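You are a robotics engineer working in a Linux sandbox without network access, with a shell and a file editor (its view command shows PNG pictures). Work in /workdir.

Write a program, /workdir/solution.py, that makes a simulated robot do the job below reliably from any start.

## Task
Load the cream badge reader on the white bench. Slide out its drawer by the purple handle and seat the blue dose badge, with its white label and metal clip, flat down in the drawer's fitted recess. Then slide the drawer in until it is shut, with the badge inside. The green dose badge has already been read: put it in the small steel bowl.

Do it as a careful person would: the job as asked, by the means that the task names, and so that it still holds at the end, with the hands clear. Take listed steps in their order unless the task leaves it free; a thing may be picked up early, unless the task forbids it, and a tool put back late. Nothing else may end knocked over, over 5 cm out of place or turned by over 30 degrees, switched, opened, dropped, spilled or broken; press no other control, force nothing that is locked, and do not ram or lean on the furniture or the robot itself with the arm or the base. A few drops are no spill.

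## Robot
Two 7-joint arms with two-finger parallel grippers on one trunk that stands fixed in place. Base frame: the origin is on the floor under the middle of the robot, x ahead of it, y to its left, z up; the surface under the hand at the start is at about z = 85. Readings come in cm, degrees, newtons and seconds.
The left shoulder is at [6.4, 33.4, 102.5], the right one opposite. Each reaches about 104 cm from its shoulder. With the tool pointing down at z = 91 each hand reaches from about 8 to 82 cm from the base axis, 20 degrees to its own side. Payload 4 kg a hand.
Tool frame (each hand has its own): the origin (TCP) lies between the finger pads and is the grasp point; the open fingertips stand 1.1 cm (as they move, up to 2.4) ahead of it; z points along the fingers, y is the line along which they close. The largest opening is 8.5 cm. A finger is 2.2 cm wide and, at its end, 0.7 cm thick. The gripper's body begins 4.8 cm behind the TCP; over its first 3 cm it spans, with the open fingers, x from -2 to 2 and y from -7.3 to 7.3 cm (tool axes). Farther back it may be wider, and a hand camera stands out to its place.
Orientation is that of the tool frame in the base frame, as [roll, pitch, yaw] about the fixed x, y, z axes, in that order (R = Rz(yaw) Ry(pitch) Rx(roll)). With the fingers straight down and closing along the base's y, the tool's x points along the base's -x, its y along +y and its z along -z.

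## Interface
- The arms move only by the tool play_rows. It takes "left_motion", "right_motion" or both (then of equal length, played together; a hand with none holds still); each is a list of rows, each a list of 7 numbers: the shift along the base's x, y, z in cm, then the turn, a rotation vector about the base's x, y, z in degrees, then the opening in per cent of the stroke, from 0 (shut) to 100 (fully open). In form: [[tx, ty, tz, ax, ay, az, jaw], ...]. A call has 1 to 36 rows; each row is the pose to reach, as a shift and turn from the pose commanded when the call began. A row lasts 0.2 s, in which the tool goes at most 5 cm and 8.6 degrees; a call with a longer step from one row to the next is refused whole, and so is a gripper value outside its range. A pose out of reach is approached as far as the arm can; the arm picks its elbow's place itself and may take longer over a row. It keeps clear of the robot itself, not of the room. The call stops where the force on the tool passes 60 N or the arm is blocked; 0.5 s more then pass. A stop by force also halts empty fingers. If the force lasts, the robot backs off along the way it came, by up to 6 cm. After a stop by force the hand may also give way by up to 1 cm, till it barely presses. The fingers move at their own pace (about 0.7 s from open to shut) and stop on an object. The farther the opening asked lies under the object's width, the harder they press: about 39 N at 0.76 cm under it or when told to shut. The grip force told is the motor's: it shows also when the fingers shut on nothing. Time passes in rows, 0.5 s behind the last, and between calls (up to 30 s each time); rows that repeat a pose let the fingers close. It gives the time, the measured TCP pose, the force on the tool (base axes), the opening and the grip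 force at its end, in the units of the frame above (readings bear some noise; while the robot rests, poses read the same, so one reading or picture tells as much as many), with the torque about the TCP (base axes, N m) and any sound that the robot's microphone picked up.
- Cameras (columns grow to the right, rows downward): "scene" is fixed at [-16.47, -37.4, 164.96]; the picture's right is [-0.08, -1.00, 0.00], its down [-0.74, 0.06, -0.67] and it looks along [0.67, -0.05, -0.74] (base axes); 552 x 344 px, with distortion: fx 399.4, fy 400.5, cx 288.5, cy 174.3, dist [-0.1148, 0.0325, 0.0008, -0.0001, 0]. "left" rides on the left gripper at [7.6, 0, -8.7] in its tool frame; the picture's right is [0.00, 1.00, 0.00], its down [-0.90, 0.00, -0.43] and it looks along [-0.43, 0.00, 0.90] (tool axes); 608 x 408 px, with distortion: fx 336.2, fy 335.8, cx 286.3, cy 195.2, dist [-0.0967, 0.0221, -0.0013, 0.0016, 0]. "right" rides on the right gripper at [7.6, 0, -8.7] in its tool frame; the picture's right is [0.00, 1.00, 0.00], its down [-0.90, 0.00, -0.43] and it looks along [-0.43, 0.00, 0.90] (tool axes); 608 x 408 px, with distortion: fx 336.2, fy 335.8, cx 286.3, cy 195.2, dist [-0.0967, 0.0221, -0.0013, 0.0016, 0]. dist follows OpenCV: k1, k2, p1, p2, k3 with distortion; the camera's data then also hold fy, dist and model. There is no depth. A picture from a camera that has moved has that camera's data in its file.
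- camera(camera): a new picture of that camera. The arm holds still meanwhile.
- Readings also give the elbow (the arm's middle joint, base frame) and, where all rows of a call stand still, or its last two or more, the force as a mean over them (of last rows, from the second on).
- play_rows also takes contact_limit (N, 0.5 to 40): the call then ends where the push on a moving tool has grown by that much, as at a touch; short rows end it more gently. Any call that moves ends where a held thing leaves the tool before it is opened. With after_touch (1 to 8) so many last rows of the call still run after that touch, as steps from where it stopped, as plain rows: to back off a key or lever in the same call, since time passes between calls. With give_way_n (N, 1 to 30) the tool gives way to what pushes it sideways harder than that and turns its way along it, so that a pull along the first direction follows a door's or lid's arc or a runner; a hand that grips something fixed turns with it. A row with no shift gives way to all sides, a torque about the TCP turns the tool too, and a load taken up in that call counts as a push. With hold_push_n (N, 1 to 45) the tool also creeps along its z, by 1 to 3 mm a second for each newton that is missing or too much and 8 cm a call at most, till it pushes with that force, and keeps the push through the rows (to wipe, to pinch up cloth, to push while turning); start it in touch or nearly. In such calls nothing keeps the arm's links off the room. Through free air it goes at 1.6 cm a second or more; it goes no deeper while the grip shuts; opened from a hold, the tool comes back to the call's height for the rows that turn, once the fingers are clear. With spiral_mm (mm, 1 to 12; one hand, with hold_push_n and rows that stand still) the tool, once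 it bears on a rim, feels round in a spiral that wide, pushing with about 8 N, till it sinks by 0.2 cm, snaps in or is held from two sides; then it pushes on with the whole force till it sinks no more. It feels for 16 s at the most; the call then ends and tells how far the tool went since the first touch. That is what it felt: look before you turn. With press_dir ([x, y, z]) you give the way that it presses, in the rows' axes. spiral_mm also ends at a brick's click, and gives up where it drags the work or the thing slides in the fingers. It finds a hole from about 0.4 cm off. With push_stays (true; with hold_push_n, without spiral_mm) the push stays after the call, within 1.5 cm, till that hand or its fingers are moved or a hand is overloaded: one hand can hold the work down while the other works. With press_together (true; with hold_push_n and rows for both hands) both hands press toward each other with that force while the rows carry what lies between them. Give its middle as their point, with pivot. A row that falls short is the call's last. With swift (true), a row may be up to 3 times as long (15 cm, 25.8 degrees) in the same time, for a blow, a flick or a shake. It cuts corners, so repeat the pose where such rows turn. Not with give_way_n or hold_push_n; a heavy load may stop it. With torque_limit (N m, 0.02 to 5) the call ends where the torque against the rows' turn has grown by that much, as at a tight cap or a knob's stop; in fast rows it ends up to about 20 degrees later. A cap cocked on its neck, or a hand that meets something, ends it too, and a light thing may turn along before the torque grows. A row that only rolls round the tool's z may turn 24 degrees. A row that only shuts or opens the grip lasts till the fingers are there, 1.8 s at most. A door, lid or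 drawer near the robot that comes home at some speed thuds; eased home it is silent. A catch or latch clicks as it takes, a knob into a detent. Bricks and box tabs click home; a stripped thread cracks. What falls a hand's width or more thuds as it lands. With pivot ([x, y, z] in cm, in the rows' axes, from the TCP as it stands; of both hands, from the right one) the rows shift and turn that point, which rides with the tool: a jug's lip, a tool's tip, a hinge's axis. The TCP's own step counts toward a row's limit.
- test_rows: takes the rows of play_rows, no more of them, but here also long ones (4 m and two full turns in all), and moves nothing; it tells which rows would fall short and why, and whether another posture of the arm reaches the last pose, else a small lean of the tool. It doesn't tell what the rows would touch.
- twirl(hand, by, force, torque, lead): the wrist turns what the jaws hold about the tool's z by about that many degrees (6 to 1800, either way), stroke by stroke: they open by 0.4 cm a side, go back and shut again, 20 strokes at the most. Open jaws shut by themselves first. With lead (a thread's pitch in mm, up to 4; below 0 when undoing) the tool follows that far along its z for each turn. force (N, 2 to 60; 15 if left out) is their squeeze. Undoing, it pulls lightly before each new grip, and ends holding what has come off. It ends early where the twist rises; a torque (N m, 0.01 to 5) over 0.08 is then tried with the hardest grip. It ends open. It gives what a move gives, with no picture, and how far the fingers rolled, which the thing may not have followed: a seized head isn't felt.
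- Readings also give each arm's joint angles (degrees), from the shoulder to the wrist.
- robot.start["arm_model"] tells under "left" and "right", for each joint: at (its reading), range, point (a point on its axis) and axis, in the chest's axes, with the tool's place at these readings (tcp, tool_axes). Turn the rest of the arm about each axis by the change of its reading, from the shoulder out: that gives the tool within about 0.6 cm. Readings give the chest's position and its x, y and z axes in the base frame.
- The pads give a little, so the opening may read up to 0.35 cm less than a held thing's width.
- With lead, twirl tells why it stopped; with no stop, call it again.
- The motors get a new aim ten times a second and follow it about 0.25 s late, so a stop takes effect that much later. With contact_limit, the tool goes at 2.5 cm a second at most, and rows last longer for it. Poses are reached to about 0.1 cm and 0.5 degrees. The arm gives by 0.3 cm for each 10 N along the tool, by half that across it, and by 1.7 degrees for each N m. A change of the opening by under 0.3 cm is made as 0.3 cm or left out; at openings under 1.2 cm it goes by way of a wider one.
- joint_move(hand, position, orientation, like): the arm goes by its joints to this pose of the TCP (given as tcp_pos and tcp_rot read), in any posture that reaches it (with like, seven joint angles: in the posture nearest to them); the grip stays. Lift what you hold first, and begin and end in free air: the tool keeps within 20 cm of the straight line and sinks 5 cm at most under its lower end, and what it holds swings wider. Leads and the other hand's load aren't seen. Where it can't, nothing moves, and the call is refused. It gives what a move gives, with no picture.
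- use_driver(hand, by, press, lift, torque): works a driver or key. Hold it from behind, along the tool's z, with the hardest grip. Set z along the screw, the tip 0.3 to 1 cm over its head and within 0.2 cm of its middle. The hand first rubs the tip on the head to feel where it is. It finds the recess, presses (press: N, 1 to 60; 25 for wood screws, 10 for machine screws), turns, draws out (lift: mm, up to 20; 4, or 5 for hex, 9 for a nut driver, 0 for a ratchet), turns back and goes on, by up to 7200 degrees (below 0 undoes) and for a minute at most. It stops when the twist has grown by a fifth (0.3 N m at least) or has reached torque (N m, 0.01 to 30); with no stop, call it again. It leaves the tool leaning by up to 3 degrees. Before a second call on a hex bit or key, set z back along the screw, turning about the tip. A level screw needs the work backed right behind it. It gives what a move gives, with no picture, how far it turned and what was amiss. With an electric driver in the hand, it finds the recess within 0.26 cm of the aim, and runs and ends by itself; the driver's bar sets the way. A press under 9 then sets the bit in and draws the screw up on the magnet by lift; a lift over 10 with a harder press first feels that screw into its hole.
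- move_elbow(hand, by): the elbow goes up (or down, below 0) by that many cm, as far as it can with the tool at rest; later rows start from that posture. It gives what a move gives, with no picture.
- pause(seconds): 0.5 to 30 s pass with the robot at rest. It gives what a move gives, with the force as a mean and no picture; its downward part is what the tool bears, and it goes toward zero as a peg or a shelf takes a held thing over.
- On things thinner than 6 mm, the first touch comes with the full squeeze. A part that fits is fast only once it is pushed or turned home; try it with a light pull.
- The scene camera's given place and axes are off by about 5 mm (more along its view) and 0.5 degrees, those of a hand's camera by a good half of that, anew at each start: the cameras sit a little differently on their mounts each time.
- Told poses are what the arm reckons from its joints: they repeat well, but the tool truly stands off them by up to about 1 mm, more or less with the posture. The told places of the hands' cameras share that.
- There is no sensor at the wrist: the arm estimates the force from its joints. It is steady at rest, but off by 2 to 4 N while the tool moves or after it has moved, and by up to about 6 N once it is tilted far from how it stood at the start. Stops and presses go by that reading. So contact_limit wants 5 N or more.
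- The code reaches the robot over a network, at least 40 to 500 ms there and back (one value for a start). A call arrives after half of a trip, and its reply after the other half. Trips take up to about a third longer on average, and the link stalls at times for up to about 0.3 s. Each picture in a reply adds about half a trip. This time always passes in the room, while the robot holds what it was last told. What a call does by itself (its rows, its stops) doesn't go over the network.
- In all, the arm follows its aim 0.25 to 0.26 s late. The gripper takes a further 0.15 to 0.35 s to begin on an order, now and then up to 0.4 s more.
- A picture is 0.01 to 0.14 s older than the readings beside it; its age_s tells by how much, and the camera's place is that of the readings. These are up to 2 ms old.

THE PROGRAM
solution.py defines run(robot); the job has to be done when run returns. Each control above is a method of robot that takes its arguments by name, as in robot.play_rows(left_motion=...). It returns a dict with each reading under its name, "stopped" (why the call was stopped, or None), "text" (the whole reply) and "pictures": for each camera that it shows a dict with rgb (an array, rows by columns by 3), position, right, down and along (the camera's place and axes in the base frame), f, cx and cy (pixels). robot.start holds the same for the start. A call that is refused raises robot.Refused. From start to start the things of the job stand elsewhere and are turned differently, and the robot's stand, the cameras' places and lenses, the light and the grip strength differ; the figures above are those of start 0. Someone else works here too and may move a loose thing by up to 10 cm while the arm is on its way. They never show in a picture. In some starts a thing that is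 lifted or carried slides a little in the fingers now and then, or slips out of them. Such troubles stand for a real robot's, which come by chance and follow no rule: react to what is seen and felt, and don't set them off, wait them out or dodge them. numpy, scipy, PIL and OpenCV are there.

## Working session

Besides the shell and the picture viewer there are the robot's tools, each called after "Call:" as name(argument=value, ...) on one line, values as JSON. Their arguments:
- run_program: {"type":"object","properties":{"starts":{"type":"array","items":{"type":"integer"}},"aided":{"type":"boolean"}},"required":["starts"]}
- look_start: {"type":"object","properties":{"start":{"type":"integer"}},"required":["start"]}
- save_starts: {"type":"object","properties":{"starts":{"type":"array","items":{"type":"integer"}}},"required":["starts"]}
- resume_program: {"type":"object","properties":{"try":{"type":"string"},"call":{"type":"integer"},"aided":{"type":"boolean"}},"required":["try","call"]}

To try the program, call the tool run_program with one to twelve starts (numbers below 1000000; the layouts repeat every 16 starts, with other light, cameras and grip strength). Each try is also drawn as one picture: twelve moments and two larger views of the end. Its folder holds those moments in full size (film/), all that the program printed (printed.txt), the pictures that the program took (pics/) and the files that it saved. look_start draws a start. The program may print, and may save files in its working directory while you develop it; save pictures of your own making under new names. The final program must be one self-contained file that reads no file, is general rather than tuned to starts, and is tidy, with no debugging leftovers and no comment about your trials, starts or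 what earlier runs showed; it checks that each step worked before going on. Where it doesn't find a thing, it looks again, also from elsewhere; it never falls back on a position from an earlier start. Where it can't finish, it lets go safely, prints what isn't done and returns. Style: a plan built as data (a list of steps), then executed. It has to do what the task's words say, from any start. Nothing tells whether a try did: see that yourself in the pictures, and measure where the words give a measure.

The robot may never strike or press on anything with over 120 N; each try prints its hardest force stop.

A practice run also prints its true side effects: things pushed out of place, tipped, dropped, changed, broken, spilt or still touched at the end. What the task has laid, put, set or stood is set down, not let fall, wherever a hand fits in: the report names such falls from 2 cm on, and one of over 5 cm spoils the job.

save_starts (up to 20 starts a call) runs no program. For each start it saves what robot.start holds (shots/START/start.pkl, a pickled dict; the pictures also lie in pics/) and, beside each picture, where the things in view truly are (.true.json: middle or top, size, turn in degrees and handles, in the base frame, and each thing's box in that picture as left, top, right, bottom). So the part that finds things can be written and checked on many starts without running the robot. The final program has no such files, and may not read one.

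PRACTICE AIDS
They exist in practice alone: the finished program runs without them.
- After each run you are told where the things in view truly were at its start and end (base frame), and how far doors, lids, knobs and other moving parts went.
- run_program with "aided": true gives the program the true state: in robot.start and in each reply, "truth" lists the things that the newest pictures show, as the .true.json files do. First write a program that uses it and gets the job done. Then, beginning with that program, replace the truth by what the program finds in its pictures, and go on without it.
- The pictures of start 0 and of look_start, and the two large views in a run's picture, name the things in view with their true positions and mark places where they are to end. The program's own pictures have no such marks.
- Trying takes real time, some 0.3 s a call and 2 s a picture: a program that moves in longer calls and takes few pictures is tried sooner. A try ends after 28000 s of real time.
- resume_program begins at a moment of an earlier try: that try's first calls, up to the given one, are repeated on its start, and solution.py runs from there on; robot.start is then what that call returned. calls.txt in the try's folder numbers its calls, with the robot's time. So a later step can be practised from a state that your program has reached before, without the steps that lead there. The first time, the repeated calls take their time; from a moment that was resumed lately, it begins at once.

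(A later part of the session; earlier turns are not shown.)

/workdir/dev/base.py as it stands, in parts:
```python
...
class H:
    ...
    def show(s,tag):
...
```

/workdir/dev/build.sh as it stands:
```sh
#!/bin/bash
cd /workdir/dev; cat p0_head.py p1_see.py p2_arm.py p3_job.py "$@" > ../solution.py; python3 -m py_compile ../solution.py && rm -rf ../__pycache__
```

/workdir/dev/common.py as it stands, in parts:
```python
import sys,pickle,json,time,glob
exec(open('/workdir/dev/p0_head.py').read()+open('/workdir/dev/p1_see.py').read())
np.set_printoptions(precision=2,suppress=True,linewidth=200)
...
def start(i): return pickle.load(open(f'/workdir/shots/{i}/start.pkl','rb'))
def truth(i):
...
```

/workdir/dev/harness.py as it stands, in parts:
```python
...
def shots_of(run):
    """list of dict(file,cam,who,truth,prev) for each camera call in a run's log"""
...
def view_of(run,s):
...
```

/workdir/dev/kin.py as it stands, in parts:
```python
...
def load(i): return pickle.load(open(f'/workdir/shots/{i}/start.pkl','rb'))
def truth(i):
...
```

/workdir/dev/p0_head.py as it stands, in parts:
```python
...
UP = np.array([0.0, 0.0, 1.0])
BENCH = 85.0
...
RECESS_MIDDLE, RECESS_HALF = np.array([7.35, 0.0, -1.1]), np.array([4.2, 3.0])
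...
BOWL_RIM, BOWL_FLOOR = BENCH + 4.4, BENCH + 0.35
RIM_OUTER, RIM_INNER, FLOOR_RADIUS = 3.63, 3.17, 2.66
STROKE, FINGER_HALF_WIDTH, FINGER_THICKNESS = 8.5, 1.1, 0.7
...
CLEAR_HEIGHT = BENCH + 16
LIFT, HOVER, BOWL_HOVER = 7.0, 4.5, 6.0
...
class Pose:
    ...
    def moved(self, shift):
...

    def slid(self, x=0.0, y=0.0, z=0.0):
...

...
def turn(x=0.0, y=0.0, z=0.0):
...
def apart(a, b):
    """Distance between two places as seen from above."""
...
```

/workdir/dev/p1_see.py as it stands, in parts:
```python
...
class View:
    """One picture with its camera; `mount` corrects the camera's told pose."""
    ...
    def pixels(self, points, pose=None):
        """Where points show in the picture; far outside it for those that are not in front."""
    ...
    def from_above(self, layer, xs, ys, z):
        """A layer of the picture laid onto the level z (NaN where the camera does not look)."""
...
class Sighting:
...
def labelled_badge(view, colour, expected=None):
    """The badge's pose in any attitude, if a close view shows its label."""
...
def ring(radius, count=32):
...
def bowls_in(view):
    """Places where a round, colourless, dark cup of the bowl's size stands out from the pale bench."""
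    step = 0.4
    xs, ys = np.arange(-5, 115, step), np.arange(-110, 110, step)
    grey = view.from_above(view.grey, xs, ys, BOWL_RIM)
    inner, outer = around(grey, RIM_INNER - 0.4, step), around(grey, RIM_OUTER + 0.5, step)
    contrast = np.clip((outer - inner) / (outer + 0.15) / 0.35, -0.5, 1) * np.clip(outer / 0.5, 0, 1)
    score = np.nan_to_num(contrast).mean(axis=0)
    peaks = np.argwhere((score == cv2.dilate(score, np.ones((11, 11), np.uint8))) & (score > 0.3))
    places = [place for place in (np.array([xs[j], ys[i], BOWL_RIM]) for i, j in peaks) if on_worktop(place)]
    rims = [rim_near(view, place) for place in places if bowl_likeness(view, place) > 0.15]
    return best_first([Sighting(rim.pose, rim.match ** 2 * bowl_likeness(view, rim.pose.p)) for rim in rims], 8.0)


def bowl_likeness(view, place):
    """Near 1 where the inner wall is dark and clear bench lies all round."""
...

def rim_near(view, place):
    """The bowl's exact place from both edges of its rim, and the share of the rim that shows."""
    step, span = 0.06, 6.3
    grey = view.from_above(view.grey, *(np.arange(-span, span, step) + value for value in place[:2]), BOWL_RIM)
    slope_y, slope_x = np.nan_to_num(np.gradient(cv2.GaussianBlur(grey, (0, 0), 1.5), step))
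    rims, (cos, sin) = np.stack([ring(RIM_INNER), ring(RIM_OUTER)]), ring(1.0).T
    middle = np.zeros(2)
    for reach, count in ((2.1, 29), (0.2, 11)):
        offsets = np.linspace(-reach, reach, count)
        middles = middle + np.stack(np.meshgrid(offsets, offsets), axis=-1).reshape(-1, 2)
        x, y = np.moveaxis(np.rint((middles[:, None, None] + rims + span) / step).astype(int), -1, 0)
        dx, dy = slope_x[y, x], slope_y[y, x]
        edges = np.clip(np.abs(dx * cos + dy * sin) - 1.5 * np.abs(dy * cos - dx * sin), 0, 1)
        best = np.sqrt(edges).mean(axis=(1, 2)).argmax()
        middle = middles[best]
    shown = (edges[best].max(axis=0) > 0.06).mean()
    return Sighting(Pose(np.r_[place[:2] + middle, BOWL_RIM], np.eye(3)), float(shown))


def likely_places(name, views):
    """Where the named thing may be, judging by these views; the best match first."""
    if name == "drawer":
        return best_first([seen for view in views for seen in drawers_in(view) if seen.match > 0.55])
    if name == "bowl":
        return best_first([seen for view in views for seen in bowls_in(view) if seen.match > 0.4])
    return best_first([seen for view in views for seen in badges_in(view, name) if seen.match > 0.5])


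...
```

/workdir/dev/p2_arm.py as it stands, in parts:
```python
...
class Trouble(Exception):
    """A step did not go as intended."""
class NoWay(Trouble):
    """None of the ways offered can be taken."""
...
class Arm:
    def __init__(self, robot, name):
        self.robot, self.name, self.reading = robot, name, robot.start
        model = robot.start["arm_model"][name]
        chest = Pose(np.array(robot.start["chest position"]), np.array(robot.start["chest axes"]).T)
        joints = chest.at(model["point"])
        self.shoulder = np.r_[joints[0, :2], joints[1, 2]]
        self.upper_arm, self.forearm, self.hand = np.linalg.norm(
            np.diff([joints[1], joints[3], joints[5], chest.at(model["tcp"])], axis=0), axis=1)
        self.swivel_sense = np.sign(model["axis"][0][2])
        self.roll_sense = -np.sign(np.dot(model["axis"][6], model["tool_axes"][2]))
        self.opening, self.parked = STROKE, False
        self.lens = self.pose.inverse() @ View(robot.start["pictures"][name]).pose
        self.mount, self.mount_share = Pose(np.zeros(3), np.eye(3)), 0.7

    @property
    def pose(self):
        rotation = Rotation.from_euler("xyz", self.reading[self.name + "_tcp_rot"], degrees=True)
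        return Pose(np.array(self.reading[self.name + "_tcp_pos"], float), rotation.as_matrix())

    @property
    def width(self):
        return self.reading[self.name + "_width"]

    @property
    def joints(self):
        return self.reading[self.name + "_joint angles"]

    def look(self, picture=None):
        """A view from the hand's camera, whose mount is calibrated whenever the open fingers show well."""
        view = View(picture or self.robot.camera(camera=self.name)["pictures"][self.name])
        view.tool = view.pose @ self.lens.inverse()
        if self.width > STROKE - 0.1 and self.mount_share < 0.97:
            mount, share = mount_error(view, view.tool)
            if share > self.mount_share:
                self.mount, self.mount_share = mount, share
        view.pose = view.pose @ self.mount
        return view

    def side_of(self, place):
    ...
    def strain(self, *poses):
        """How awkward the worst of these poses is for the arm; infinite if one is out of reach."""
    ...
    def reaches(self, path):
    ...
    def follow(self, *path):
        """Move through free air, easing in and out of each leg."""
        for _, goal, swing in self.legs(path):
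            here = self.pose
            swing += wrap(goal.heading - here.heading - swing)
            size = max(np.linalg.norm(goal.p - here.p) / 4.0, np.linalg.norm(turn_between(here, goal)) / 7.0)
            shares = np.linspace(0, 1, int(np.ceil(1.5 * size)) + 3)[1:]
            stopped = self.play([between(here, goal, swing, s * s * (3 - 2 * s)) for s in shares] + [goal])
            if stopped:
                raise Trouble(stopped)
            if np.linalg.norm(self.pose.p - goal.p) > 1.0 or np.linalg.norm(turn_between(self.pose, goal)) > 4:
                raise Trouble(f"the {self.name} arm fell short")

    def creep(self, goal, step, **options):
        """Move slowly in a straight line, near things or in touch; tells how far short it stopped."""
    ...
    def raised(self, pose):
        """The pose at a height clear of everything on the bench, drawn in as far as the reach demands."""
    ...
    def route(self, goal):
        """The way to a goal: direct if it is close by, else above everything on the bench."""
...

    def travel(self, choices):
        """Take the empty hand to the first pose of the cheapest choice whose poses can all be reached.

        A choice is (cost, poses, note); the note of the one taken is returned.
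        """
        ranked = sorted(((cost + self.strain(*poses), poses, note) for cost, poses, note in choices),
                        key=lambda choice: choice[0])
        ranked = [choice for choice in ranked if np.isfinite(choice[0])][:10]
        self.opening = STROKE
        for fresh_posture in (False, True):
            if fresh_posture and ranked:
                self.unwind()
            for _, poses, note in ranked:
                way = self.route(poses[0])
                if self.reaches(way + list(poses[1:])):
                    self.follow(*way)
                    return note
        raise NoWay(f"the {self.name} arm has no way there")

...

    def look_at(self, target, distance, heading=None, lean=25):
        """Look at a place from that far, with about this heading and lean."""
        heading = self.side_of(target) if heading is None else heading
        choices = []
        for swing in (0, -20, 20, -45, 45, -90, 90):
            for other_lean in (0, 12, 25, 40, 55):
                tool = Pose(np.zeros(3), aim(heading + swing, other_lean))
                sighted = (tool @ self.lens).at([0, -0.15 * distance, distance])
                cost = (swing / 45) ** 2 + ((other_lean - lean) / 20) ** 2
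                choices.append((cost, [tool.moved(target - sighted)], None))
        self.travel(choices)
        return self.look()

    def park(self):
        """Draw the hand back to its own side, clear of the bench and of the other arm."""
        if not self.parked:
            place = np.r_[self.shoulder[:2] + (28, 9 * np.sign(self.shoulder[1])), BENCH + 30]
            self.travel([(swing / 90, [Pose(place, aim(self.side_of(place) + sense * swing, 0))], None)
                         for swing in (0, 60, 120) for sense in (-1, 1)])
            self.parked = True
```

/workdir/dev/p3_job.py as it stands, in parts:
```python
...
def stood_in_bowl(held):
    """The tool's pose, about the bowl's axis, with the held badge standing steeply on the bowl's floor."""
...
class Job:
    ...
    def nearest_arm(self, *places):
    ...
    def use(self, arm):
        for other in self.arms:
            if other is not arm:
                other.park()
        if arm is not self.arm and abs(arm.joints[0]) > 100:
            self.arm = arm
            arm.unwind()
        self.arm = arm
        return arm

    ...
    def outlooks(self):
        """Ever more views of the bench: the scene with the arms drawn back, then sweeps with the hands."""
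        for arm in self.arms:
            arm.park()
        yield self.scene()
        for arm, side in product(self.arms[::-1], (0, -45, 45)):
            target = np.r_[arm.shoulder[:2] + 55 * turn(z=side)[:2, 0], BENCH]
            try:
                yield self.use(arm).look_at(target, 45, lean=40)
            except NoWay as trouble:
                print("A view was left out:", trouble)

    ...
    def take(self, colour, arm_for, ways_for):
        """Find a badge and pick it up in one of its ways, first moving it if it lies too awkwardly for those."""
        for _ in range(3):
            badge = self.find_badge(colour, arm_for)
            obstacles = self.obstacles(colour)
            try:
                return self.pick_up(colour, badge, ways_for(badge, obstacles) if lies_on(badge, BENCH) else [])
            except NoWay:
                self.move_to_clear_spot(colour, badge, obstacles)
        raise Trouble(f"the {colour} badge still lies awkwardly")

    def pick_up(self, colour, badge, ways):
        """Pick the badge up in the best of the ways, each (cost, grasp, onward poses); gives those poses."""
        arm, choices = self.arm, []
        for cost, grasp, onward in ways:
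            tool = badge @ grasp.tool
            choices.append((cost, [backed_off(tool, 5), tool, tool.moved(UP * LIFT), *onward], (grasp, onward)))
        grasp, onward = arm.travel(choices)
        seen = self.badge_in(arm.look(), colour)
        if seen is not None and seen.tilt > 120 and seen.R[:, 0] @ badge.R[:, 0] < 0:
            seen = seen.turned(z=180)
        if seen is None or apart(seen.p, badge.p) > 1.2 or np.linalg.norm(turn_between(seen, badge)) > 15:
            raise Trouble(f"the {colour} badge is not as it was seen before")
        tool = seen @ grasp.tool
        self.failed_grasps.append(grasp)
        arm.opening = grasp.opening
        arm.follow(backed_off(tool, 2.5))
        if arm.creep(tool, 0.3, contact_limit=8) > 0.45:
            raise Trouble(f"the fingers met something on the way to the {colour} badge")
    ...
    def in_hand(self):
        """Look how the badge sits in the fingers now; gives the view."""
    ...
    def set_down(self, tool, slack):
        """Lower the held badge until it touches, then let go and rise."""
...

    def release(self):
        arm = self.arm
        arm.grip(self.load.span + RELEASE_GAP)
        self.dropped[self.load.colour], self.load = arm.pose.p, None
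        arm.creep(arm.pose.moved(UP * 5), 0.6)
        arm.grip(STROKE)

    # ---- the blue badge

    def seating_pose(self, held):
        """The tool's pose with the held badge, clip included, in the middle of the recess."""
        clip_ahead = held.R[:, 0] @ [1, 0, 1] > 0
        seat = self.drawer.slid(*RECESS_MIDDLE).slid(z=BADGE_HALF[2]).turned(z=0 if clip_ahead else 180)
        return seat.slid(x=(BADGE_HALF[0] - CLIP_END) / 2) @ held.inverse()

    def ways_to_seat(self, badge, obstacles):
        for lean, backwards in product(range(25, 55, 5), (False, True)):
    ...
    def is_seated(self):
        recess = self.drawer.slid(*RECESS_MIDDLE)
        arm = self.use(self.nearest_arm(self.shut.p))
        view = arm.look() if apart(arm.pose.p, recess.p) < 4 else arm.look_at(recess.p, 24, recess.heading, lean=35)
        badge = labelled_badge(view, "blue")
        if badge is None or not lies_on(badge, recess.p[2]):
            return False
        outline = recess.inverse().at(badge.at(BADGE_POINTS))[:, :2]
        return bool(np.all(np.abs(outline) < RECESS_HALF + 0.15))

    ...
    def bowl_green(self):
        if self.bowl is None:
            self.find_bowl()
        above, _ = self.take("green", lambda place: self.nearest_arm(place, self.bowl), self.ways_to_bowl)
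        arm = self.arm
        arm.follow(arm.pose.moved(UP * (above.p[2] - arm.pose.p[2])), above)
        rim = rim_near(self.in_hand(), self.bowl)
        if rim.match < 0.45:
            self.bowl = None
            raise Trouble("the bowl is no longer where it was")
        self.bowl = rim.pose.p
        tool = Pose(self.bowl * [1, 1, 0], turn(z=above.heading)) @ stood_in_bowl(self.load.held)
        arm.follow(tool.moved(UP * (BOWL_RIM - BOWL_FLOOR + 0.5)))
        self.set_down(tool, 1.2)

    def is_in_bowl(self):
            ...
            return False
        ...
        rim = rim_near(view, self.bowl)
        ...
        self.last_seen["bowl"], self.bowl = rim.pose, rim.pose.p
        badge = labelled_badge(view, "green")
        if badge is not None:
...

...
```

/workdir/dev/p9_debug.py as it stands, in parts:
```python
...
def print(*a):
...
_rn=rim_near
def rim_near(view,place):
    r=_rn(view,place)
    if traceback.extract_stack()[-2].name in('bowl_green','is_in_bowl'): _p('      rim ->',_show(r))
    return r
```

View /tmp/m.png

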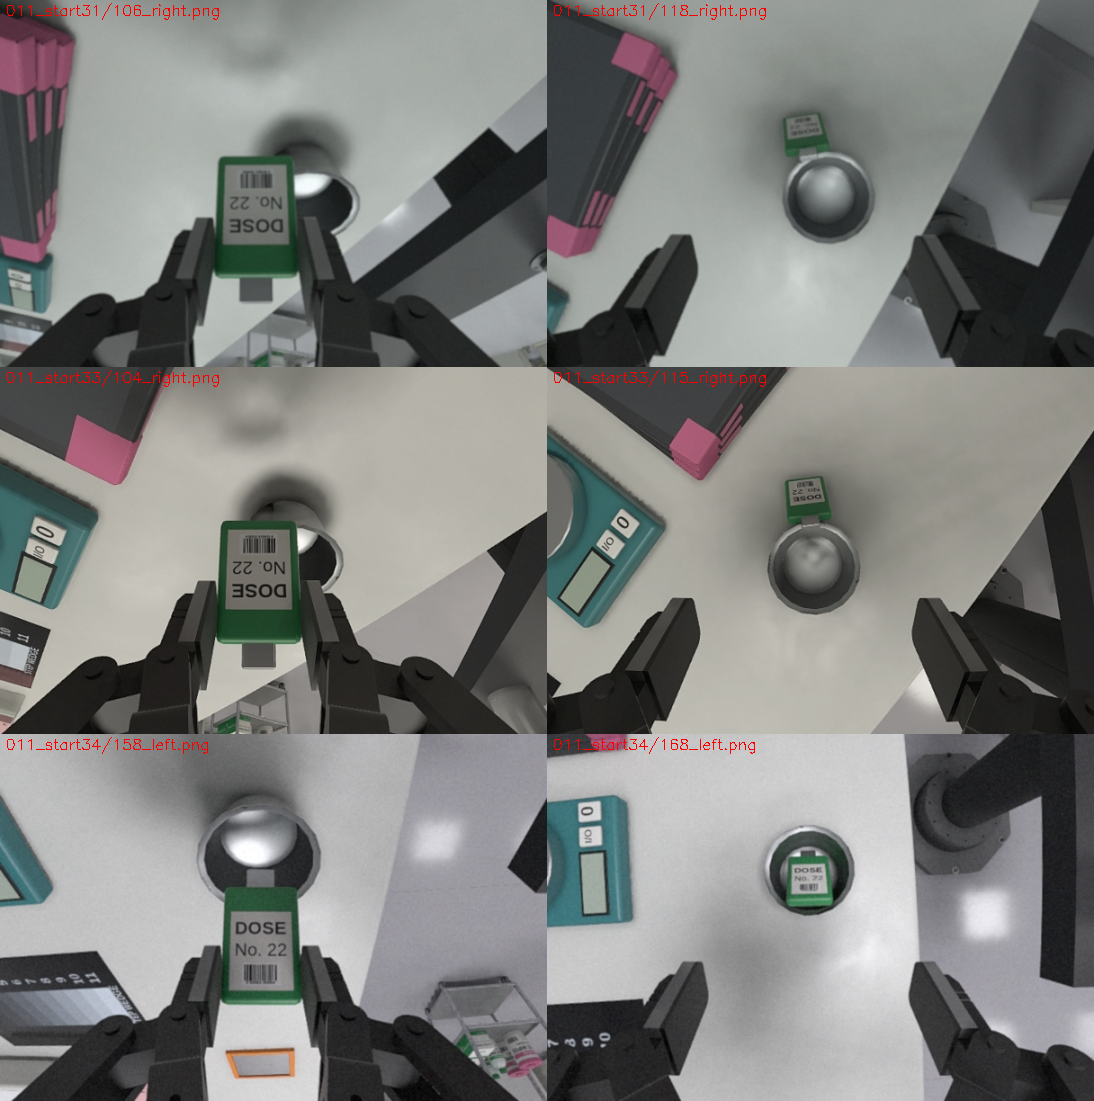

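```bash
cd /workdir/dev && cat > t_rim.py <<'EOF'
from harness import *
def rim2(view, place, wide=2.1):
    step, span = 0.06, RIM_OUTER+wide+0.6
    grey = view.from_above(view.grey, *(np.arange(-span, span, step) + value for value in place[:2]), BOWL_RIM)
    slope_y, slope_x = np.nan_to_num(np.gradient(np.log(cv2.GaussianBlur(grey, (0, 0), 1.5)+0.1), step))
    rims, (cos, sin) = np.stack([ring(RIM_INNER), ring(RIM_OUTER)]), ring(1.0).T
    middle = np.zeros(2)
    for reach, count in ((wide, int(wide*2/.15)+1), (0.2, 11)):
        offsets = np.linspace(-reach, reach, count)
        middles = middle + np.stack(np.meshgrid(offsets, offsets), axis=-1).reshape(-1, 2)
        x, y = np.moveaxis(np.rint((middles[:, None, None] + rims + span) / step).astype(int), -1, 0)
        dx, dy = slope_x[y, x], slope_y[y, x]
        edges = np.clip(np.abs(dx * cos + dy * sin) - K * np.abs(dy * cos - dx * sin), 0, 1)
        best = np.sqrt(edges).mean(axis=(1, 2)).argmax()
        middle = middles[best]
    return place[:2]+middle,[(edges[best].max(axis=0) > t).mean() for t in (.15,.3,.5)]+[np.sqrt(edges[best]).mean()]
rng=np.random.default_rng(0)
V=[]
for run in sorted(os.listdir('/workdir/runs')):
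    if run[:3] in sys.argv[1:]:
        for s in shots_of(run):
            kind='hand' if 'bowl_green/in_hand' in s['who'] else 'after' if 'is_in_bowl' in s['who'] else None
            if kind and 'steel' in s['truth']: V.append((kind,view_of(run,s),np.array(s['truth']['steel'][0]),s['file']))
for K in (1.5,3,5):
  R={}
  for kind,v,t,f in V:
    for d in [0]+[3,4,5,6,8,10]*2:
        p,m=rim2(v,t+turn(z=rng.uniform(0,360))@[d,0,0])
        ok=apart(p,t)<0.5
        if d==0 or not ok: R.setdefault((kind,ok),[]).append(m+[apart(p,t)])
  for (kind,ok),a in sorted(R.items()):
    a=np.array(a); print(K,kind,ok,len(a),*np.percentile(a,[0,15,50] if ok else [50,95,100],axis=0))
EOF
python3 t_rim.py 010 011
```

```text
1.5 after False 169 [0.25 0.22 0.16 0.2  6.43] [ 0.91  0.83  0.67  0.56 10.55] [ 1.    0.97  0.97  0.75 12.14]
1.5 after True 15 [0.94 0.88 0.84 0.75 0.  ] [1.   0.97 0.94 0.87 0.04] [1.   1.   1.   0.89 0.14]
1.5 hand False 183 [0.38 0.31 0.25 0.27 6.01] [ 0.72  0.62  0.56  0.45 10.62] [ 0.84  0.81  0.72  0.55 12.13]
1.5 hand True 14 [0.44 0.44 0.44 0.41 0.08] [0.78 0.78 0.72 0.62 0.15] [0.84 0.81 0.75 0.66 0.24]
3 after False 164 [0.16 0.12 0.12 0.13 6.54] [ 0.83  0.68  0.55  0.42 10.66] [ 1.    0.94  0.88  0.59 12.43]
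3 after True 15 [0.88 0.88 0.81 0.65 0.  ] [0.97 0.94 0.88 0.81 0.06] [1.   1.   1.   0.83 0.09]
3 hand False 175 [0.28 0.22 0.19 0.18 6.  ] [ 0.61  0.59  0.5   0.36 10.59] [ 0.84  0.78  0.69  0.49 12.68]
3 hand True 16 [0.44 0.44 0.44 0.34 0.04] [0.66 0.59 0.58 0.43 0.18] [0.78 0.75 0.7  0.56 0.22]
5 after False 163 [0.12 0.09 0.06 0.09 6.42] [ 0.59  0.41  0.28  0.27 10.92] [ 0.91  0.78  0.62  0.52 12.32]
5 after True 15 [0.81 0.78 0.72 0.55 0.  ] [0.91 0.88 0.84 0.72 0.04] [0.97 0.97 0.97 0.77 0.13]
5 hand False 178 [0.22 0.19 0.14 0.13 6.32] [ 0.45  0.41  0.32  0.25 10.27] [ 0.75  0.66  0.5   0.36 12.28]
5 hand True 15 [0.44 0.44 0.41 0.32 0.04] [0.63 0.6  0.53 0.41 0.15] [0.75 0.69 0.62 0.51 0.21]
```

```bash
cd /workdir/dev && python3 - <<'EOF'
s=open('t_rim.py').read()
s=s[:s.index("for K in (1.5")]+'''
K=3
for kind,v,t,f in sorted(V,key=lambda x:x[0]):
    t0=time.time(); p,m=rim2(v,t+turn(z=rng.uniform(0,360))@[rng.uniform(0,9),0,0],11); dt=time.time()-t0
    neg=[rim2(v,t+turn(z=a)@[9,0,0],6)[1] for a in (0,90,180,270)]
    print(kind,f[14:],round(apart(p,t),2),np.array(m),'neg',np.max(neg,axis=0),round(dt,2))
'''
open('t_rim.py','w').write(s)
EOF
python3 t_rim.py 010 011
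```

```text
after 010_start24/pics/166_left.png 0.03 [0.94 0.94 0.88 0.81] neg [0.5  0.5  0.41 0.38] 0.12
after 010_start24/pics/195_left.png 0.01 [1.   1.   1.   0.86] neg [0.5  0.47 0.34 0.31] 0.07
after 010_start25/pics/163_right.png 0.31 [1.   1.   0.97 0.8 ] neg [0.38 0.34 0.31 0.22] 0.07
after 010_start26/pics/151_right.png 0.07 [1.   0.97 0.91 0.82] neg [0.31 0.25 0.19 0.23] 0.07
after 010_start26/pics/179_right.png 0.07 [1.   1.   1.   0.82] neg [0.31 0.25 0.22 0.2 ] 0.06
after 010_start27/pics/187_left.png 0.15 [0.97 0.97 0.94 0.84] neg [0.47 0.44 0.44 0.37] 0.07
after 010_start27/pics/250_left.png 0.1 [1.   1.   1.   0.89] neg [0.38 0.38 0.31 0.22] 0.07
after 010_start28/pics/206_right.png 0.09 [0.84 0.81 0.78 0.64] neg [0.31 0.28 0.19 0.17] 0.07
after 010_start28/pics/251_right.png 0.13 [1.   1.   1.   0.85] neg [0.28 0.22 0.19 0.17] 0.07
after 010_start29/pics/165_right.png 0.08 [1.   1.   1.   0.84] neg [0.25 0.22 0.22 0.13] 0.07
after 011_start30/pics/118_right.png 0.1 [1.   1.   1.   0.87] neg [0.5  0.47 0.44 0.37] 0.07
after 011_start31/pics/118_right.png 0.16 [1.   1.   1.   0.93] neg [0.28 0.22 0.19 0.23] 0.07
after 011_start33/pics/115_right.png 0.06 [1.   1.   1.   0.92] neg [0.31 0.25 0.25 0.2 ] 0.07
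after 011_start34/pics/168_left.png 0.04 [1.   1.   1.   0.86] neg [0.53 0.5  0.41 0.38] 0.06
after 011_start37/pics/092_left.png 0.26 [0.97 0.94 0.94 0.81] neg [0.38 0.28 0.25 0.25] 0.09
hand 010_start24/pics/153_left.png 0.14 [0.84 0.78 0.69 0.58] neg [0.47 0.34 0.31 0.27] 0.06
hand 010_start24/pics/184_left.png 0.22 [0.84 0.81 0.78 0.67] neg [0.38 0.34 0.31 0.25] 0.06
hand 010_start25/pics/150_right.png 0.22 [0.88 0.81 0.62 0.54] neg [0.34 0.31 0.22 0.23] 0.07
hand 010_start26/pics/138_right.png 0.16 [0.75 0.72 0.72 0.63] neg [0.34 0.31 0.25 0.23] 0.07
hand 010_start26/pics/169_right.png 0.24 [0.78 0.75 0.75 0.64] neg [0.31 0.31 0.28 0.23] 0.07
hand 010_start27/pics/175_left.png 0.31 [0.81 0.78 0.69 0.56] neg [0.5  0.47 0.28 0.24] 0.06
hand 010_start27/pics/240_left.png 0.21 [0.78 0.69 0.66 0.55] neg [0.44 0.41 0.28 0.26] 0.07
hand 010_start28/pics/193_right.png 0.29 [0.81 0.78 0.75 0.57] neg [0.47 0.41 0.28 0.29] 0.06
hand 010_start28/pics/241_right.png 0.16 [0.78 0.75 0.69 0.56] neg [0.41 0.38 0.31 0.28] 0.06
hand 010_start29/pics/152_right.png 0.26 [0.81 0.81 0.72 0.61] neg [0.5  0.44 0.41 0.29] 0.06
hand 011_start30/pics/106_right.png 0.34 [0.72 0.69 0.66 0.51] neg [0.41 0.34 0.28 0.24] 0.07
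hand 011_start31/pics/106_right.png 0.5 [0.47 0.44 0.41 0.34] neg [0.53 0.47 0.31 0.31] 0.07
hand 011_start33/pics/104_right.png 0.4 [0.56 0.53 0.5  0.4 ] neg [0.56 0.38 0.22 0.3 ] 0.07
hand 011_start34/pics/127_left.png 0.02 [0.44 0.44 0.44 0.38] neg [0.38 0.34 0.28 0.24] 0.09
hand 011_start34/pics/158_left.png 0.2 [0.78 0.78 0.75 0.63] neg [0.5  0.44 0.28 0.26] 0.07
hand 011_start37/pics/080_left.png 0.41 [0.97 0.94 0.91 0.78] neg [0.41 0.31 0.31 0.28] 0.07
```

```bash
cd /workdir/dev && python3 - <<'EOF'
s=open('p1_see.py').read()
old=s[s.index("def rim_near("):s.index("def likely_places(")]
s=s.replace(old,'''def rim_near(view, place, within):
    """The bowl's exact place from both edges of its rim; the match tells how clearly they show."""
    step, span = 0.06, RIM_OUTER + within + 0.6
    grey = view.from_above(view.grey, *(np.arange(-span, span, step) + value for value in place[:2]), BOWL_RIM)
    slope_y, slope_x = np.nan_to_num(np.gradient(np.log(cv2.GaussianBlur(grey, (0, 0), 1.5) + 0.1), step))
    rims, (cos, sin) = np.stack([ring(RIM_INNER), ring(RIM_OUTER)]), ring(1.0).T
    middle = np.zeros(2)
    for reach, spacing in ((within, 0.15), (0.2, 0.04)):
        offsets = np.arange(-reach, reach + 0.01, spacing)
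        middles = middle + np.stack(np.meshgrid(offsets, offsets), axis=-1).reshape(-1, 2)
        x, y = np.moveaxis(np.rint((middles[:, None, None] + rims + span) / step).astype(int), -1, 0)
        dx, dy = slope_x[y, x], slope_y[y, x]
        edges = np.clip(np.abs(dx * cos + dy * sin) - 3 * np.abs(dy * cos - dx * sin), 0, 1)
        matches = np.sqrt(edges).mean(axis=(1, 2))
        middle = middles[matches.argmax()]
    return Sighting(Pose(np.r_[place[:2] + middle, BOWL_RIM], np.eye(3)), float(matches.max()))


''')
s=s.replace("rims = [rim_near(view, place) for","rims = [rim_near(view, place, 2.1) for")
open('p1_see.py','w').write(s)
EOF
cat t_sur.py
```

```text
from common import *
import sys
exec(open('p2_arm.py').read()+open('p3_job.py').read())
class R: pass
for i in map(int,sys.argv[1:]):
    r=R(); r.start=start(i); j=Job(r); T=truth(i); t0=time.time()
    views=[View(r.start['pictures']['scene'])]+[a.look(r.start['pictures'][a.name]) for a in j.arms]
    out=[]
    for n,tn in (('drawer','badge reader drawer'),('blue','blue dose badge'),('green','green dose badge'),('bowl','steel gallipot')):
        L=likely_places(n,views)
        out.append(n+' '+' '.join(f"{s.match:.2f}@{apart(s.pose.p,T[tn]['centre']) if tn in T else -1:.0f}" for s in L[:3]))
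    print(i,' | '.join(out),f'{time.time()-t0:.0f}s')
```

Call:
save_starts(starts=[40,41,42,43,44,45,46,47,48,49,50,51,52,53,54,55,56,57,58,59])

```text
shots/40: start.pkl, pics/000_scene.true.json, pics/000_right.true.json, pics/000_left.true.json
shots/41: start.pkl, pics/000_scene.true.json, pics/000_right.true.json, pics/000_left.true.json
shots/42: start.pkl, pics/000_scene.true.json, pics/000_right.true.json, pics/000_left.true.json
shots/43: start.pkl, pics/000_scene.true.json, pics/000_right.true.json, pics/000_left.true.json
shots/44: start.pkl, pics/000_scene.true.json, pics/000_right.true.json, pics/000_left.true.json
shots/45: start.pkl, pics/000_scene.true.json, pics/000_right.true.json, pics/000_left.true.json
shots/46: start.pkl, pics/000_scene.true.json, pics/000_right.true.json, pics/000_left.true.json
shots/47: start.pkl, pics/000_scene.true.json, pics/000_right.true.json, pics/000_left.true.json
shots/48: start.pkl, pics/000_scene.true.json, pics/000_right.true.json, pics/000_left.true.json
shots/49: start.pkl, pics/000_scene.true.json, pics/000_right.true.json, pics/000_left.true.json
shots/50: start.pkl, pics/000_scene.true.json, pics/000_right.true.json, pics/000_left.true.json
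shots/51: start.pkl, pics/000_scene.true.json, pics/000_right.true.json, pics/000_left.true.json
shots/52: start.pkl, pics/000_scene.true.json, pics/000_right.true.json, pics/000_left.true.json
shots/53: start.pkl, pics/000_scene.true.json, pics/000_right.true.json, pics/000_left.true.json
shots/54: start.pkl, pics/000_scene.true.json, pics/000_right.true.json, pics/000_left.true.json
shots/55: start.pkl, pics/000_scene.true.json, pics/000_right.true.json, pics/000_left.true.json
shots/56: start.pkl, pics/000_scene.true.json, pics/000_right.true.json, pics/000_left.true.json
shots/57: start.pkl, pics/000_scene.true.json, pics/000_right.true.json, pics/000_left.true.json
shots/58: start.pkl, pics/000_scene.true.json, pics/000_right.true.json, pics/000_left.true.json
shots/59: start.pkl, pics/000_scene.true.json, pics/000_right.true.json, pics/000_left.true.json
```

```bash
cd /workdir/dev && cat > t_bowl.py <<'EOF'
from harness import *
exec(open('p2_arm.py').read()+open('p3_job.py').read())
class R: pass
P={};N={}
def note(kind,v,t):
    got=False
    for s in bowls_in(v):
        x=(rim_near(v,s.pose.p,0.3).match,bowl_likeness(v,s.pose.p))
        if t is not None and apart(s.pose.p,t)<4: P.setdefault(kind,[]).append(x); got=True
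        else: N.setdefault(kind,[]).append(x)
    return got
miss=[]
for i in [*range(16),*range(40,60)]:
    r=R(); r.start=start(i); j=Job(r); t=truth(i)['steel gallipot']['centre']
    a=note('scene',View(r.start['pictures']['scene']),t)
    b=[note('starthand',x.look(r.start['pictures'][x.name]),t) for x in j.arms]
    if not a: miss.append((i,any(b)))
print('scene misses',miss)
for run in sorted(os.listdir('/workdir/runs')):
    if run[:3] in ('010','011'):
        for s in shots_of(run):
            if s['cam']!='scene' and 'inspect' in s['who']:
                v=view_of(run,s); t=s['truth'].get('steel',[None])[0]
                note('close' if t and np.linalg.norm(v.pixels(np.array(t))-[286,145])<50 else 'side',v,t)
for k in P:
    p,n=np.array(P[k]),np.array(N.get(k,[(0,0)]))
    print(k,len(p),len(n),'rim+',np.percentile(p[:,0],[0,10,50]),'like+',np.percentile(p[:,1],[0,10,50]),'prod+',np.sort(p.prod(1))[:6],'\n   neg',n[np.argsort(-n.prod(1))[:5]].round(2).tolist())
EOF
time python3 t_bowl.py; python3 t_sur.py $(seq 40 59) | cut -c1-200
```

```text
scene misses []
scene 36 1209 rim+ [0.28 0.56 0.66] like+ [0.16 0.69 0.97] prod+ [0.06 0.07 0.25 0.4  0.47 0.51] 
   neg [[0.29, 0.83], [0.23, 1.0], [0.3, 0.7], [0.23, 0.92], [0.21, 0.99]]
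starthand 45 703 rim+ [0.44 0.6  0.66] like+ [0.39 0.57 0.96] prod+ [0.2  0.26 0.28 0.29 0.29 0.35] 
   neg [[0.47, 0.61], [0.36, 0.73], [0.44, 0.6], [0.36, 0.67], [0.17, 0.96]]
close 15 48 rim+ [0.64 0.8  0.85] like+ [0.34 0.91 1.  ] prod+ [0.22 0.79 0.81 0.81 0.82 0.82] 
   neg [[0.42, 0.37], [0.38, 0.35], [0.43, 0.29], [0.34, 0.34], [0.42, 0.27]]
side 22 284 rim+ [0.46 0.46 0.56] like+ [0.24 0.52 0.63] prod+ [0.11 0.29 0.3  0.3  0.3  0.3 ] 
   neg [[0.37, 0.55], [0.38, 0.49], [0.38, 0.47], [0.35, 0.47], [0.33, 0.49]]
40 drawer 0.96@5 | blue 0.96@1 | green 0.97@1 0.57@45 | bowl 0.47@0 2s
41 drawer 0.93@6 | blue 0.96@1 0.69@26 | green 0.96@0 | bowl 0.53@1 2s
42 drawer 0.96@5 | blue 0.96@1 | green 0.96@0 | bowl 0.41@0 2s
43 drawer 0.91@5 | blue 0.97@1 0.56@43 0.55@34 | green 0.96@1 | bowl  2s
44 drawer 0.98@5 | blue 0.97@0 | green 0.97@1 0.54@53 | bowl 0.44@1 2s
45 drawer 0.95@4 | blue 0.98@0 | green 0.97@0 0.58@43 | bowl 0.44@0 2s
46 drawer 0.98@5 | blue 0.97@0 0.52@24 | green 0.96@0 0.72@47 | bowl 0.57@0 2s
47 drawer 0.97@5 | blue 0.97@1 | green 0.97@0 0.52@103 | bowl 0.73@0 2s
48 drawer 0.97@5 0.57@5 | blue 0.98@0 0.61@45 | green 0.97@0 | bowl 0.68@0 2s
49 drawer 0.94@5 | blue 0.95@0 0.56@40 | green 0.97@0 | bowl 0.42@1 2s
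50 drawer 0.97@5 | blue 0.97@1 0.58@30 0.54@71 | green 0.87@0 | bowl  2s
51 drawer 0.91@7 | blue 0.95@1 0.72@30 0.57@27 | green 0.92@2 0.64@53 | bowl  2s
52 drawer 0.95@5 | blue 0.96@0 | green 0.92@1 | bowl  2s
53 drawer 0.95@5 | blue 0.95@1 0.58@28 | green 0.97@0 | bowl 0.88@0 2s
54 drawer 0.95@5 | blue 0.97@1 | green 0.96@0 0.55@122 0.53@50 | bowl 0.48@2 2s
55 drawer 0.98@6 | blue 0.92@1 0.74@37 | green 0.97@1 0.60@41 | bowl 0.46@0 2s
56 drawer 0.95@5 | blue 0.95@1 0.68@42 | green 0.96@1 | bowl 0.47@1 2s
57 drawer 0.93@4 | blue 0.96@0 0.59@26 | green 0.96@1 0.59@117 0.55@105 | bowl 0.44@1 2s
58 drawer 0.94@4 | blue 0.96@1 | green 0.96@1 | bowl 0.44@1 2s
59 drawer 0.98@5 | blue 0.98@0 | green 0.98@0 | bowl 0.42@1 1s
real	1m2.986s
user	1m2.010s
sys	0m5.307s
```

```bash
cd /workdir/dev && python3 - <<'EOF'
s=open('p1_see.py').read()
s=s.replace("np.eye(3)), float(matches.max()))","np.eye(3)), min(float(matches.max()) / 0.7, 1.0))")
s=s.replace("for seen in bowls_in(view) if seen.match > 0.4])","for seen in bowls_in(view) if seen.match > 0.3])")
open('p1_see.py','w').write(s)

s=open('p2_arm.py').read()
s=s.replace("        self.opening, self.parked = STROKE, False\n","        self.opening, self.parked, self.fell_short = STROKE, False, False\n")
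s=s.replace('''    def look(self, picture=None):''','''    @property
    def wound_up(self):
        """Whether the joints that roll have drifted so far that they may soon meet their limits."""
        return self.fell_short or bool(np.any(np.abs(self.joints[:5:2]) > (105, 80, 120)))

    def look(self, picture=None):''')
s=s.replace('''                raise Trouble(f"the {self.name} arm fell short")''','''                self.fell_short = True
                raise Trouble(f"the {self.name} arm fell short")''')
old=s[s.index("    def travel(self, choices):"):s.index("    def look_at(")]
s=s.replace(old,'''    def travel(self, choices, to_work=True):
        """Take the empty hand to the first pose of the cheapest choice whose poses can all be reached.

        A choice is (cost, poses, note); the note of the one taken is returned.
        """
        ranked = sorted(((cost + self.strain(*poses), poses, note) for cost, poses, note in choices),
                        key=lambda choice: choice[0])
        ranked = [choice for choice in ranked if np.isfinite(choice[0])][:10]
        self.opening = STROKE
        for fresh_posture in (True,) if to_work and self.wound_up else (False, True):
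            if fresh_posture and ranked:
                self.unwind()
            for _, poses, note in ranked:
                way = self.route(poses[0])
                if self.reaches(way + list(poses[1:])):
                    self.follow(*way)
                    return note
        raise NoWay(f"the {self.name} arm has no way there")

    def unwind(self):
        """Bring the arm into a plain posture, elbow up and wrist in the middle of its range."""
        if self.pose.p[2] < CLEAR_HEIGHT + 4:
            self.creep(self.raised(self.pose.moved(UP * (CLEAR_HEIGHT + 6 - self.pose.p[2]))), 1.5)
        if self.pose.p[2] < CLEAR_HEIGHT:
            raise Trouble(f"the {self.name} hand cannot rise")
        side = float(np.clip(self.side_of(self.pose.p), -35, 35))
        place = np.r_[self.shoulder[:2] + 42 * turn(z=side)[:2, 0], BENCH + 28]
        self.parked = self.fell_short = False
        try:
            self.reading = self.robot.joint_move(hand=self.name, position=place.tolist(), orientation=[180.0, 0.0, side],
                                                 like=[side * self.swivel_sense, 10.0, 0.0, 80.0, 0.0, 90.0, 0.0])
        except self.robot.Refused as refusal:
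            print(f"The {self.name} arm keeps its posture: {refusal}")

''')
s=s.replace('self.swivel_sense = np.sign(model["axis"][0][2])','self.swivel_sense = float(np.sign(model["axis"][0][2]))')
s=s.replace("for swing in (0, 60, 120) for sense in (-1, 1)])","for swing in (0, 60, 120) for sense in (-1, 1)], to_work=False)")
open('p2_arm.py','w').write(s)

s=open('p3_job.py').read()
s=s.replace('''        if arm is not self.arm and abs(arm.joints[0]) > 100:
            self.arm = arm
            arm.unwind()
''','')
s=s.replace('''        for arm, side in product(self.arms[::-1], (0, -45, 45)):
            target = np.r_[arm.shoulder[:2] + 55 * turn(z=side)[:2, 0], BENCH]
            try:
                yield self.use(arm).look_at(target, 45, lean=40)''','''        for arm, (reach, lean), side in product(self.arms[::-1], ((72, 55), (45, 25)), (0, -40, 40)):
            target = np.r_[arm.shoulder[:2] + reach * turn(z=side)[:2, 0], BENCH]
            try:
                yield self.use(arm).look_at(target, 42, lean=lean)''')
s=s.replace('''        recess = self.drawer.slid(*RECESS_MIDDLE)
        arm = self.use(self.nearest_arm(self.shut.p))
''','''        recess = self.drawer.slid(*RECESS_MIDDLE)
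        if not self.let_go_near("blue", recess.p):
            return False
        arm = self.use(self.nearest_arm(self.shut.p))
''')
s=s.replace('''    # ---- the blue badge
''','''    def let_go_near(self, colour, place):
        return place is not None and colour in self.dropped and apart(self.dropped[colour], place) < 12

    # ---- the blue badge
''')
old=s[s.index("        rim = rim_near(self.in_hand(), self.bowl)"):s.index('''        badge = labelled_badge(view, "green")''')]
s=s.replace(old,'''        for _ in range(3):
            shift = self.measure_bowl(self.in_hand(), 0.55)
            tool = Pose(self.bowl * [1, 1, 0], turn(z=above.heading)) @ stood_in_bowl(self.load.held)
            if shift < 1.5:
                arm.follow(tool.moved(UP * (BOWL_RIM - BOWL_FLOOR + 0.5)))
                return self.set_down(tool, 1.2)
            arm.follow(tool.moved(UP * BOWL_HOVER))
        raise Trouble("the badge does not come over the bowl")

    def measure_bowl(self, view, least_match):
        """Note the bowl's place if it has moved; gives how far it has."""
        rim = rim_near(view, self.bowl, 11.0)
        if rim.match < least_match:
            self.bowl = None
            raise Trouble("the bowl is no longer where it was")
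        shift = apart(rim.pose.p, self.bowl)
        if shift > 0.5:
            self.last_seen["bowl"], self.bowl = rim.pose, rim.pose.p
        return shift

    def is_in_bowl(self):
        if not self.let_go_near("green", self.bowl):
            return False
        view = self.arm.look_at(self.bowl, 24, self.arm.pose.heading)
        self.measure_bowl(view, 0.7)
''')
open('p3_job.py','w').write(s)

s=open('p9_debug.py').read()
s=s.replace("def rim_near(view,place):\n    r=_rn(view,place)","def rim_near(view,place,w):\n    r=_rn(view,place,w)").replace("in('bowl_green','is_in_bowl')","=='measure_bowl'")
open('p9_debug.py','w').write(s)
EOF
./build.sh p9_debug.py p8_fault2.py; python3 t_sur.py 43 50 51 52
```

```text
43 drawer 0.91@5 | blue 0.97@1 0.56@43 0.55@34 | green 0.96@1 | bowl 0.76@1 2s
50 drawer 0.97@5 | blue 0.97@1 0.58@30 0.54@71 | green 0.87@0 | bowl 0.72@2 2s
51 drawer 0.91@7 | blue 0.95@1 0.72@30 0.57@27 | green 0.92@2 0.64@53 | bowl 0.81@2 2s
52 drawer 0.95@5 | blue 0.96@0 | green 0.92@1 | bowl 0.66@3 2s
```

Call:
run_program(starts=[31,32,33,37], aided=true)

```text
start 31: the program ran to its end; ended at 284 s after 129 calls; force stops 0; side effects: none; picture: runs/013_start31/film.png
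truly, at the start (base frame, cm): badge reader drawer middle [88.8, -34.1, 88.0], slid to 0.0 (shut 0.0, open 10.0); blue dose badge middle [60.8, -22.8, 85.4], turned -82.0 degrees; badge reader bay top [91.4, -34.1, 87.5], turned -92.0 degrees; green dose badge middle [50.8, -18.7, 85.4], turned 38.0 degrees; steel gallipot middle [54.0, -4.0, 87.2], turned -60.0 degrees
truly, at the end (base frame, cm): badge reader drawer middle [88.8, -34.1, 88.0], slid to 0.01 (shut 0.0, open 10.0); blue dose badge middle [91.4, -34.1, 87.9], turned -91.0 degrees; green dose badge middle [53.5, -3.4, 88.1], turned 31.0 degrees; steel gallipot middle [53.9, -4.0, 87.2], turned -60.0 degrees
truly, parts that move: badge reader drawer slides from 0 (shut) to 100 (open) mm: 0 at the start, 0 to 98.5 on the way, 0.1 at the end; gauge zero key slides from 0 (shut) to 3 (open) mm: -0 at the start, -0 to -0 on the way, -0 at the end; gauge power key slides from 0 (shut) to 3 (open) mm: -0 at the start, -0 to -0 on the way, -0 at the end; badge read key slides from 0 (shut) to 3 (open) mm: -0 at the start, -0 to -0 on the way, -0 at the end; badge clear key slides from 0 (shut) to 3 (open) mm: -0 at the start, -0 to -0 on the way, -0 at the end; badge drawer slides from 0 (shut) to 540 (open) mm: 0 at the start, 0 to 0 on the way, 0 at the end
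FAULT blind bowl
FAULT bowl [ 5.3 -3.1  0. ]
put the green badge in the bowl: the bowl is no longer where it was
All done.

start 32: the program ran to its end; ended at 199 s after 109 calls; force stops 0; side effects: none; picture: runs/013_start32/film.png
truly, at the start (base frame, cm): badge reader drawer middle [51.2, -86.6, 88.0], slid to 0.0 (shut 0.0, open 10.0); blue dose badge middle [41.4, -58.5, 85.4], turned -154.0 degrees; badge reader bay top [53.1, -88.4, 87.5], turned -132.0 degrees; green dose badge middle [38.6, -48.5, 85.4], turned -167.0 degrees; steel gallipot middle [27.3, -57.2, 87.2], turned 27.0 degrees; third plate cassette middle [71.7, -56.6, 88.7], turned -128.0 degrees; second plate cassette middle [71.7, -56.6, 87.2], turned -130.0 degrees; first plate cassette middle [71.7, -56.6, 85.7], turned -132.0 degrees; badge read key middle [56.4, -86.7, 96.4], slid to -0.0 (shut 0.0, open 0.3)
truly, at the end (base frame, cm): badge reader drawer middle [51.2, -86.6, 88.0], slid to 0.01 (shut 0.0, open 10.0); green dose badge middle [27.3, -56.9, 87.8], turned -167.0 degrees; steel gallipot middle [27.3, -57.2, 87.2], turned 27.0 degrees
truly, parts that move: badge reader drawer slides from 0 (shut) to 100 (open) mm: 0 at the start, 0 to 98.7 on the way, 0.1 at the end; badge read key slides from 0 (shut) to 3 (open) mm: -0 at the start, -0 to -0 on the way, -0 at the end; badge clear key slides from 0 (shut) to 3 (open) mm: -0 at the start, -0 to -0 on the way, -0 at the end; badge drawer slides from 0 (shut) to 540 (open) mm: 0 at the start, 0 to 0 on the way, 0 at the end; gauge zero key slides from 0 (shut) to 3 (open) mm: -0 at the start, -0 to -0 on the way, -0 at the end; gauge power key slides from 0 (shut) to 3 (open) mm: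 -0 at the start, -0 to -0 on the way, -0 at the end
FAULT blind bowl
FAULT bowl [ 3.2 -0.5  0. ]
All done.

start 33: the program ran to its end; ended at 202 s after 105 calls; force stops 0; side effects: none; picture: runs/013_start33/film.png
truly, at the start (base frame, cm): badge reader drawer middle [39.9, -90.1, 88.0], slid to 0.0 (shut 0.0, open 10.0); blue dose badge middle [22.6, -60.9, 85.4], turned -67.0 degrees; green dose badge middle [19.3, -51.4, 85.4], turned -68.0 degrees; steel gallipot middle [53.0, -38.2, 87.2], turned 120.0 degrees
truly, at the end (base frame, cm): badge reader drawer middle [39.9, -90.1, 88.0], slid to 0.0 (shut 0.0, open 10.0); green dose badge middle [53.1, -37.8, 88.1], turned -13.0 degrees; steel gallipot middle [52.9, -38.5, 87.2], turned 122.0 degrees; gauge zero key middle [68.8, -43.3, 87.4], slid to -0.0 (shut 0.0, open 0.3); third plate cassette middle [63.6, -62.5, 88.7], turned -135.0 degrees
truly, parts that move: badge reader drawer slides from 0 (shut) to 100 (open) mm: 0 at the start, 0 to 97.8 on the way, 0 at the end; badge read key slides from 0 (shut) to 3 (open) mm: -0 at the start, -0 to -0 on the way, -0 at the end; badge clear key slides from 0 (shut) to 3 (open) mm: -0 at the start, -0 to -0 on the way, -0 at the end; badge drawer slides from 0 (shut) to 540 (open) mm: 0 at the start, 0 to 0 on the way, 0 at the end; gauge zero key slides from 0 (shut) to 3 (open) mm: -0 at the start, -0 to -0 on the way, -0 at the end; gauge power key slides from 0 (shut) to 3 (open) mm: -0 at the start, -0 to -0 on the way, -0 at the end
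FAULT blind bowl
FAULT bowl [ 1.1 -4.5  0. ]
All done.

start 37: the program ran to its end; ended at 283 s after 169 calls; force stops 4, the hardest at 67 N; side effects: none; picture: runs/013_start37/film.png
truly, at the start (base frame, cm): badge reader drawer middle [95.3, 46.6, 88.0], slid to 0.0 (shut 0.0, open 10.0); blue dose badge middle [69.2, 21.2, 85.4], turned -74.0 degrees; green dose badge middle [50.0, 28.7, 85.4], turned 102.0 degrees; steel gallipot middle [39.0, 56.0, 87.2], turned -176.0 degrees; gauge zero key middle [44.1, 66.7, 87.4], slid to -0.0 (shut 0.0, open 0.3); gauge power key middle [42.3, 68.2, 87.4], slid to -0.0 (shut 0.0, open 0.3); third plate cassette middle [63.9, 65.0, 88.7], turned -34.0 degrees; force gauge middle [44.2, 74.0, 87.0], turned -38.0 degrees; second plate cassette middle [63.9, 65.0, 87.2], turned -36.0 degrees; first plate cassette middle [63.9, 65.0, 85.7], turned -38.0 degrees
truly, at the end (base frame, cm): badge reader drawer middle [95.3, 46.6, 88.0], slid to 0.0 (shut 0.0, open 10.0); blue dose badge middle [97.0, 48.4, 87.9], turned -39.0 degrees; green dose badge middle [50.0, 28.7, 85.4], turned 102.0 degrees; steel gallipot middle [39.0, 56.0, 87.2], turned -176.0 degrees; force gauge middle [44.2, 74.0, 87.0], turned -38.0 degrees
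truly, parts that move: badge reader drawer slides from 0 (shut) to 100 (open) mm: 0 at the start, 0 to 98.5 on the way, 0 at the end; gauge zero key slides from 0 (shut) to 3 (open) mm: -0 at the start, -0 to -0 on the way, -0 at the end; gauge power key slides from 0 (shut) to 3 (open) mm: -0 at the start, -0 to -0 on the way, -0 at the end; badge read key slides from 0 (shut) to 3 (open) mm: -0 at the start, -0 to -0 on the way, -0 at the end; badge clear key slides from 0 (shut) to 3 (open) mm: -0 at the start, -0 to -0 on the way, -0 at the end; badge drawer slides from 0 (shut) to 540 (open) mm: 0 at the start, 0 to 0 on the way, 0 at the end
FAULT blind bowl
put the green badge in the bowl: stopped in row 9 (right hand): the arm was blocked (forearm on something outside); the commanded pose is now the measured one
put the green badge in the bowl: stopped in row 9 (right hand): the arm was blocked (forearm on something outside); the commanded pose is now the measured one
put the green badge in the bowl: stopped in row 11 (right hand): the force on the tool passed its limit at 60 N (the readings are from after the stop); the commanded pose is now the measured one
put the green badge in the bowl: stopped in row 11 (right hand): the force on the tool passed its limit at 60 N (the readings are from after the stop); the commanded pose is now the measured one
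put the green badge in the bowl: stopped in row 11 (right hand): the force on the tool passed its limit at 60 N (the readings are from after the stop); the commanded pose is now the measured one
put the green badge in the bowl: stopped in row 9 (right hand): the arm was blocked (hand on something outside); the commanded pose is now the measured one
put the green badge in the bowl: the right arm fell short
put the green badge in the bowl: stopped in row 11 (right hand): the force on the tool passed its limit at 67 N (the readings are from after the stop); the commanded pose is now the measured one
Not done: put the green badge in the bowl
```

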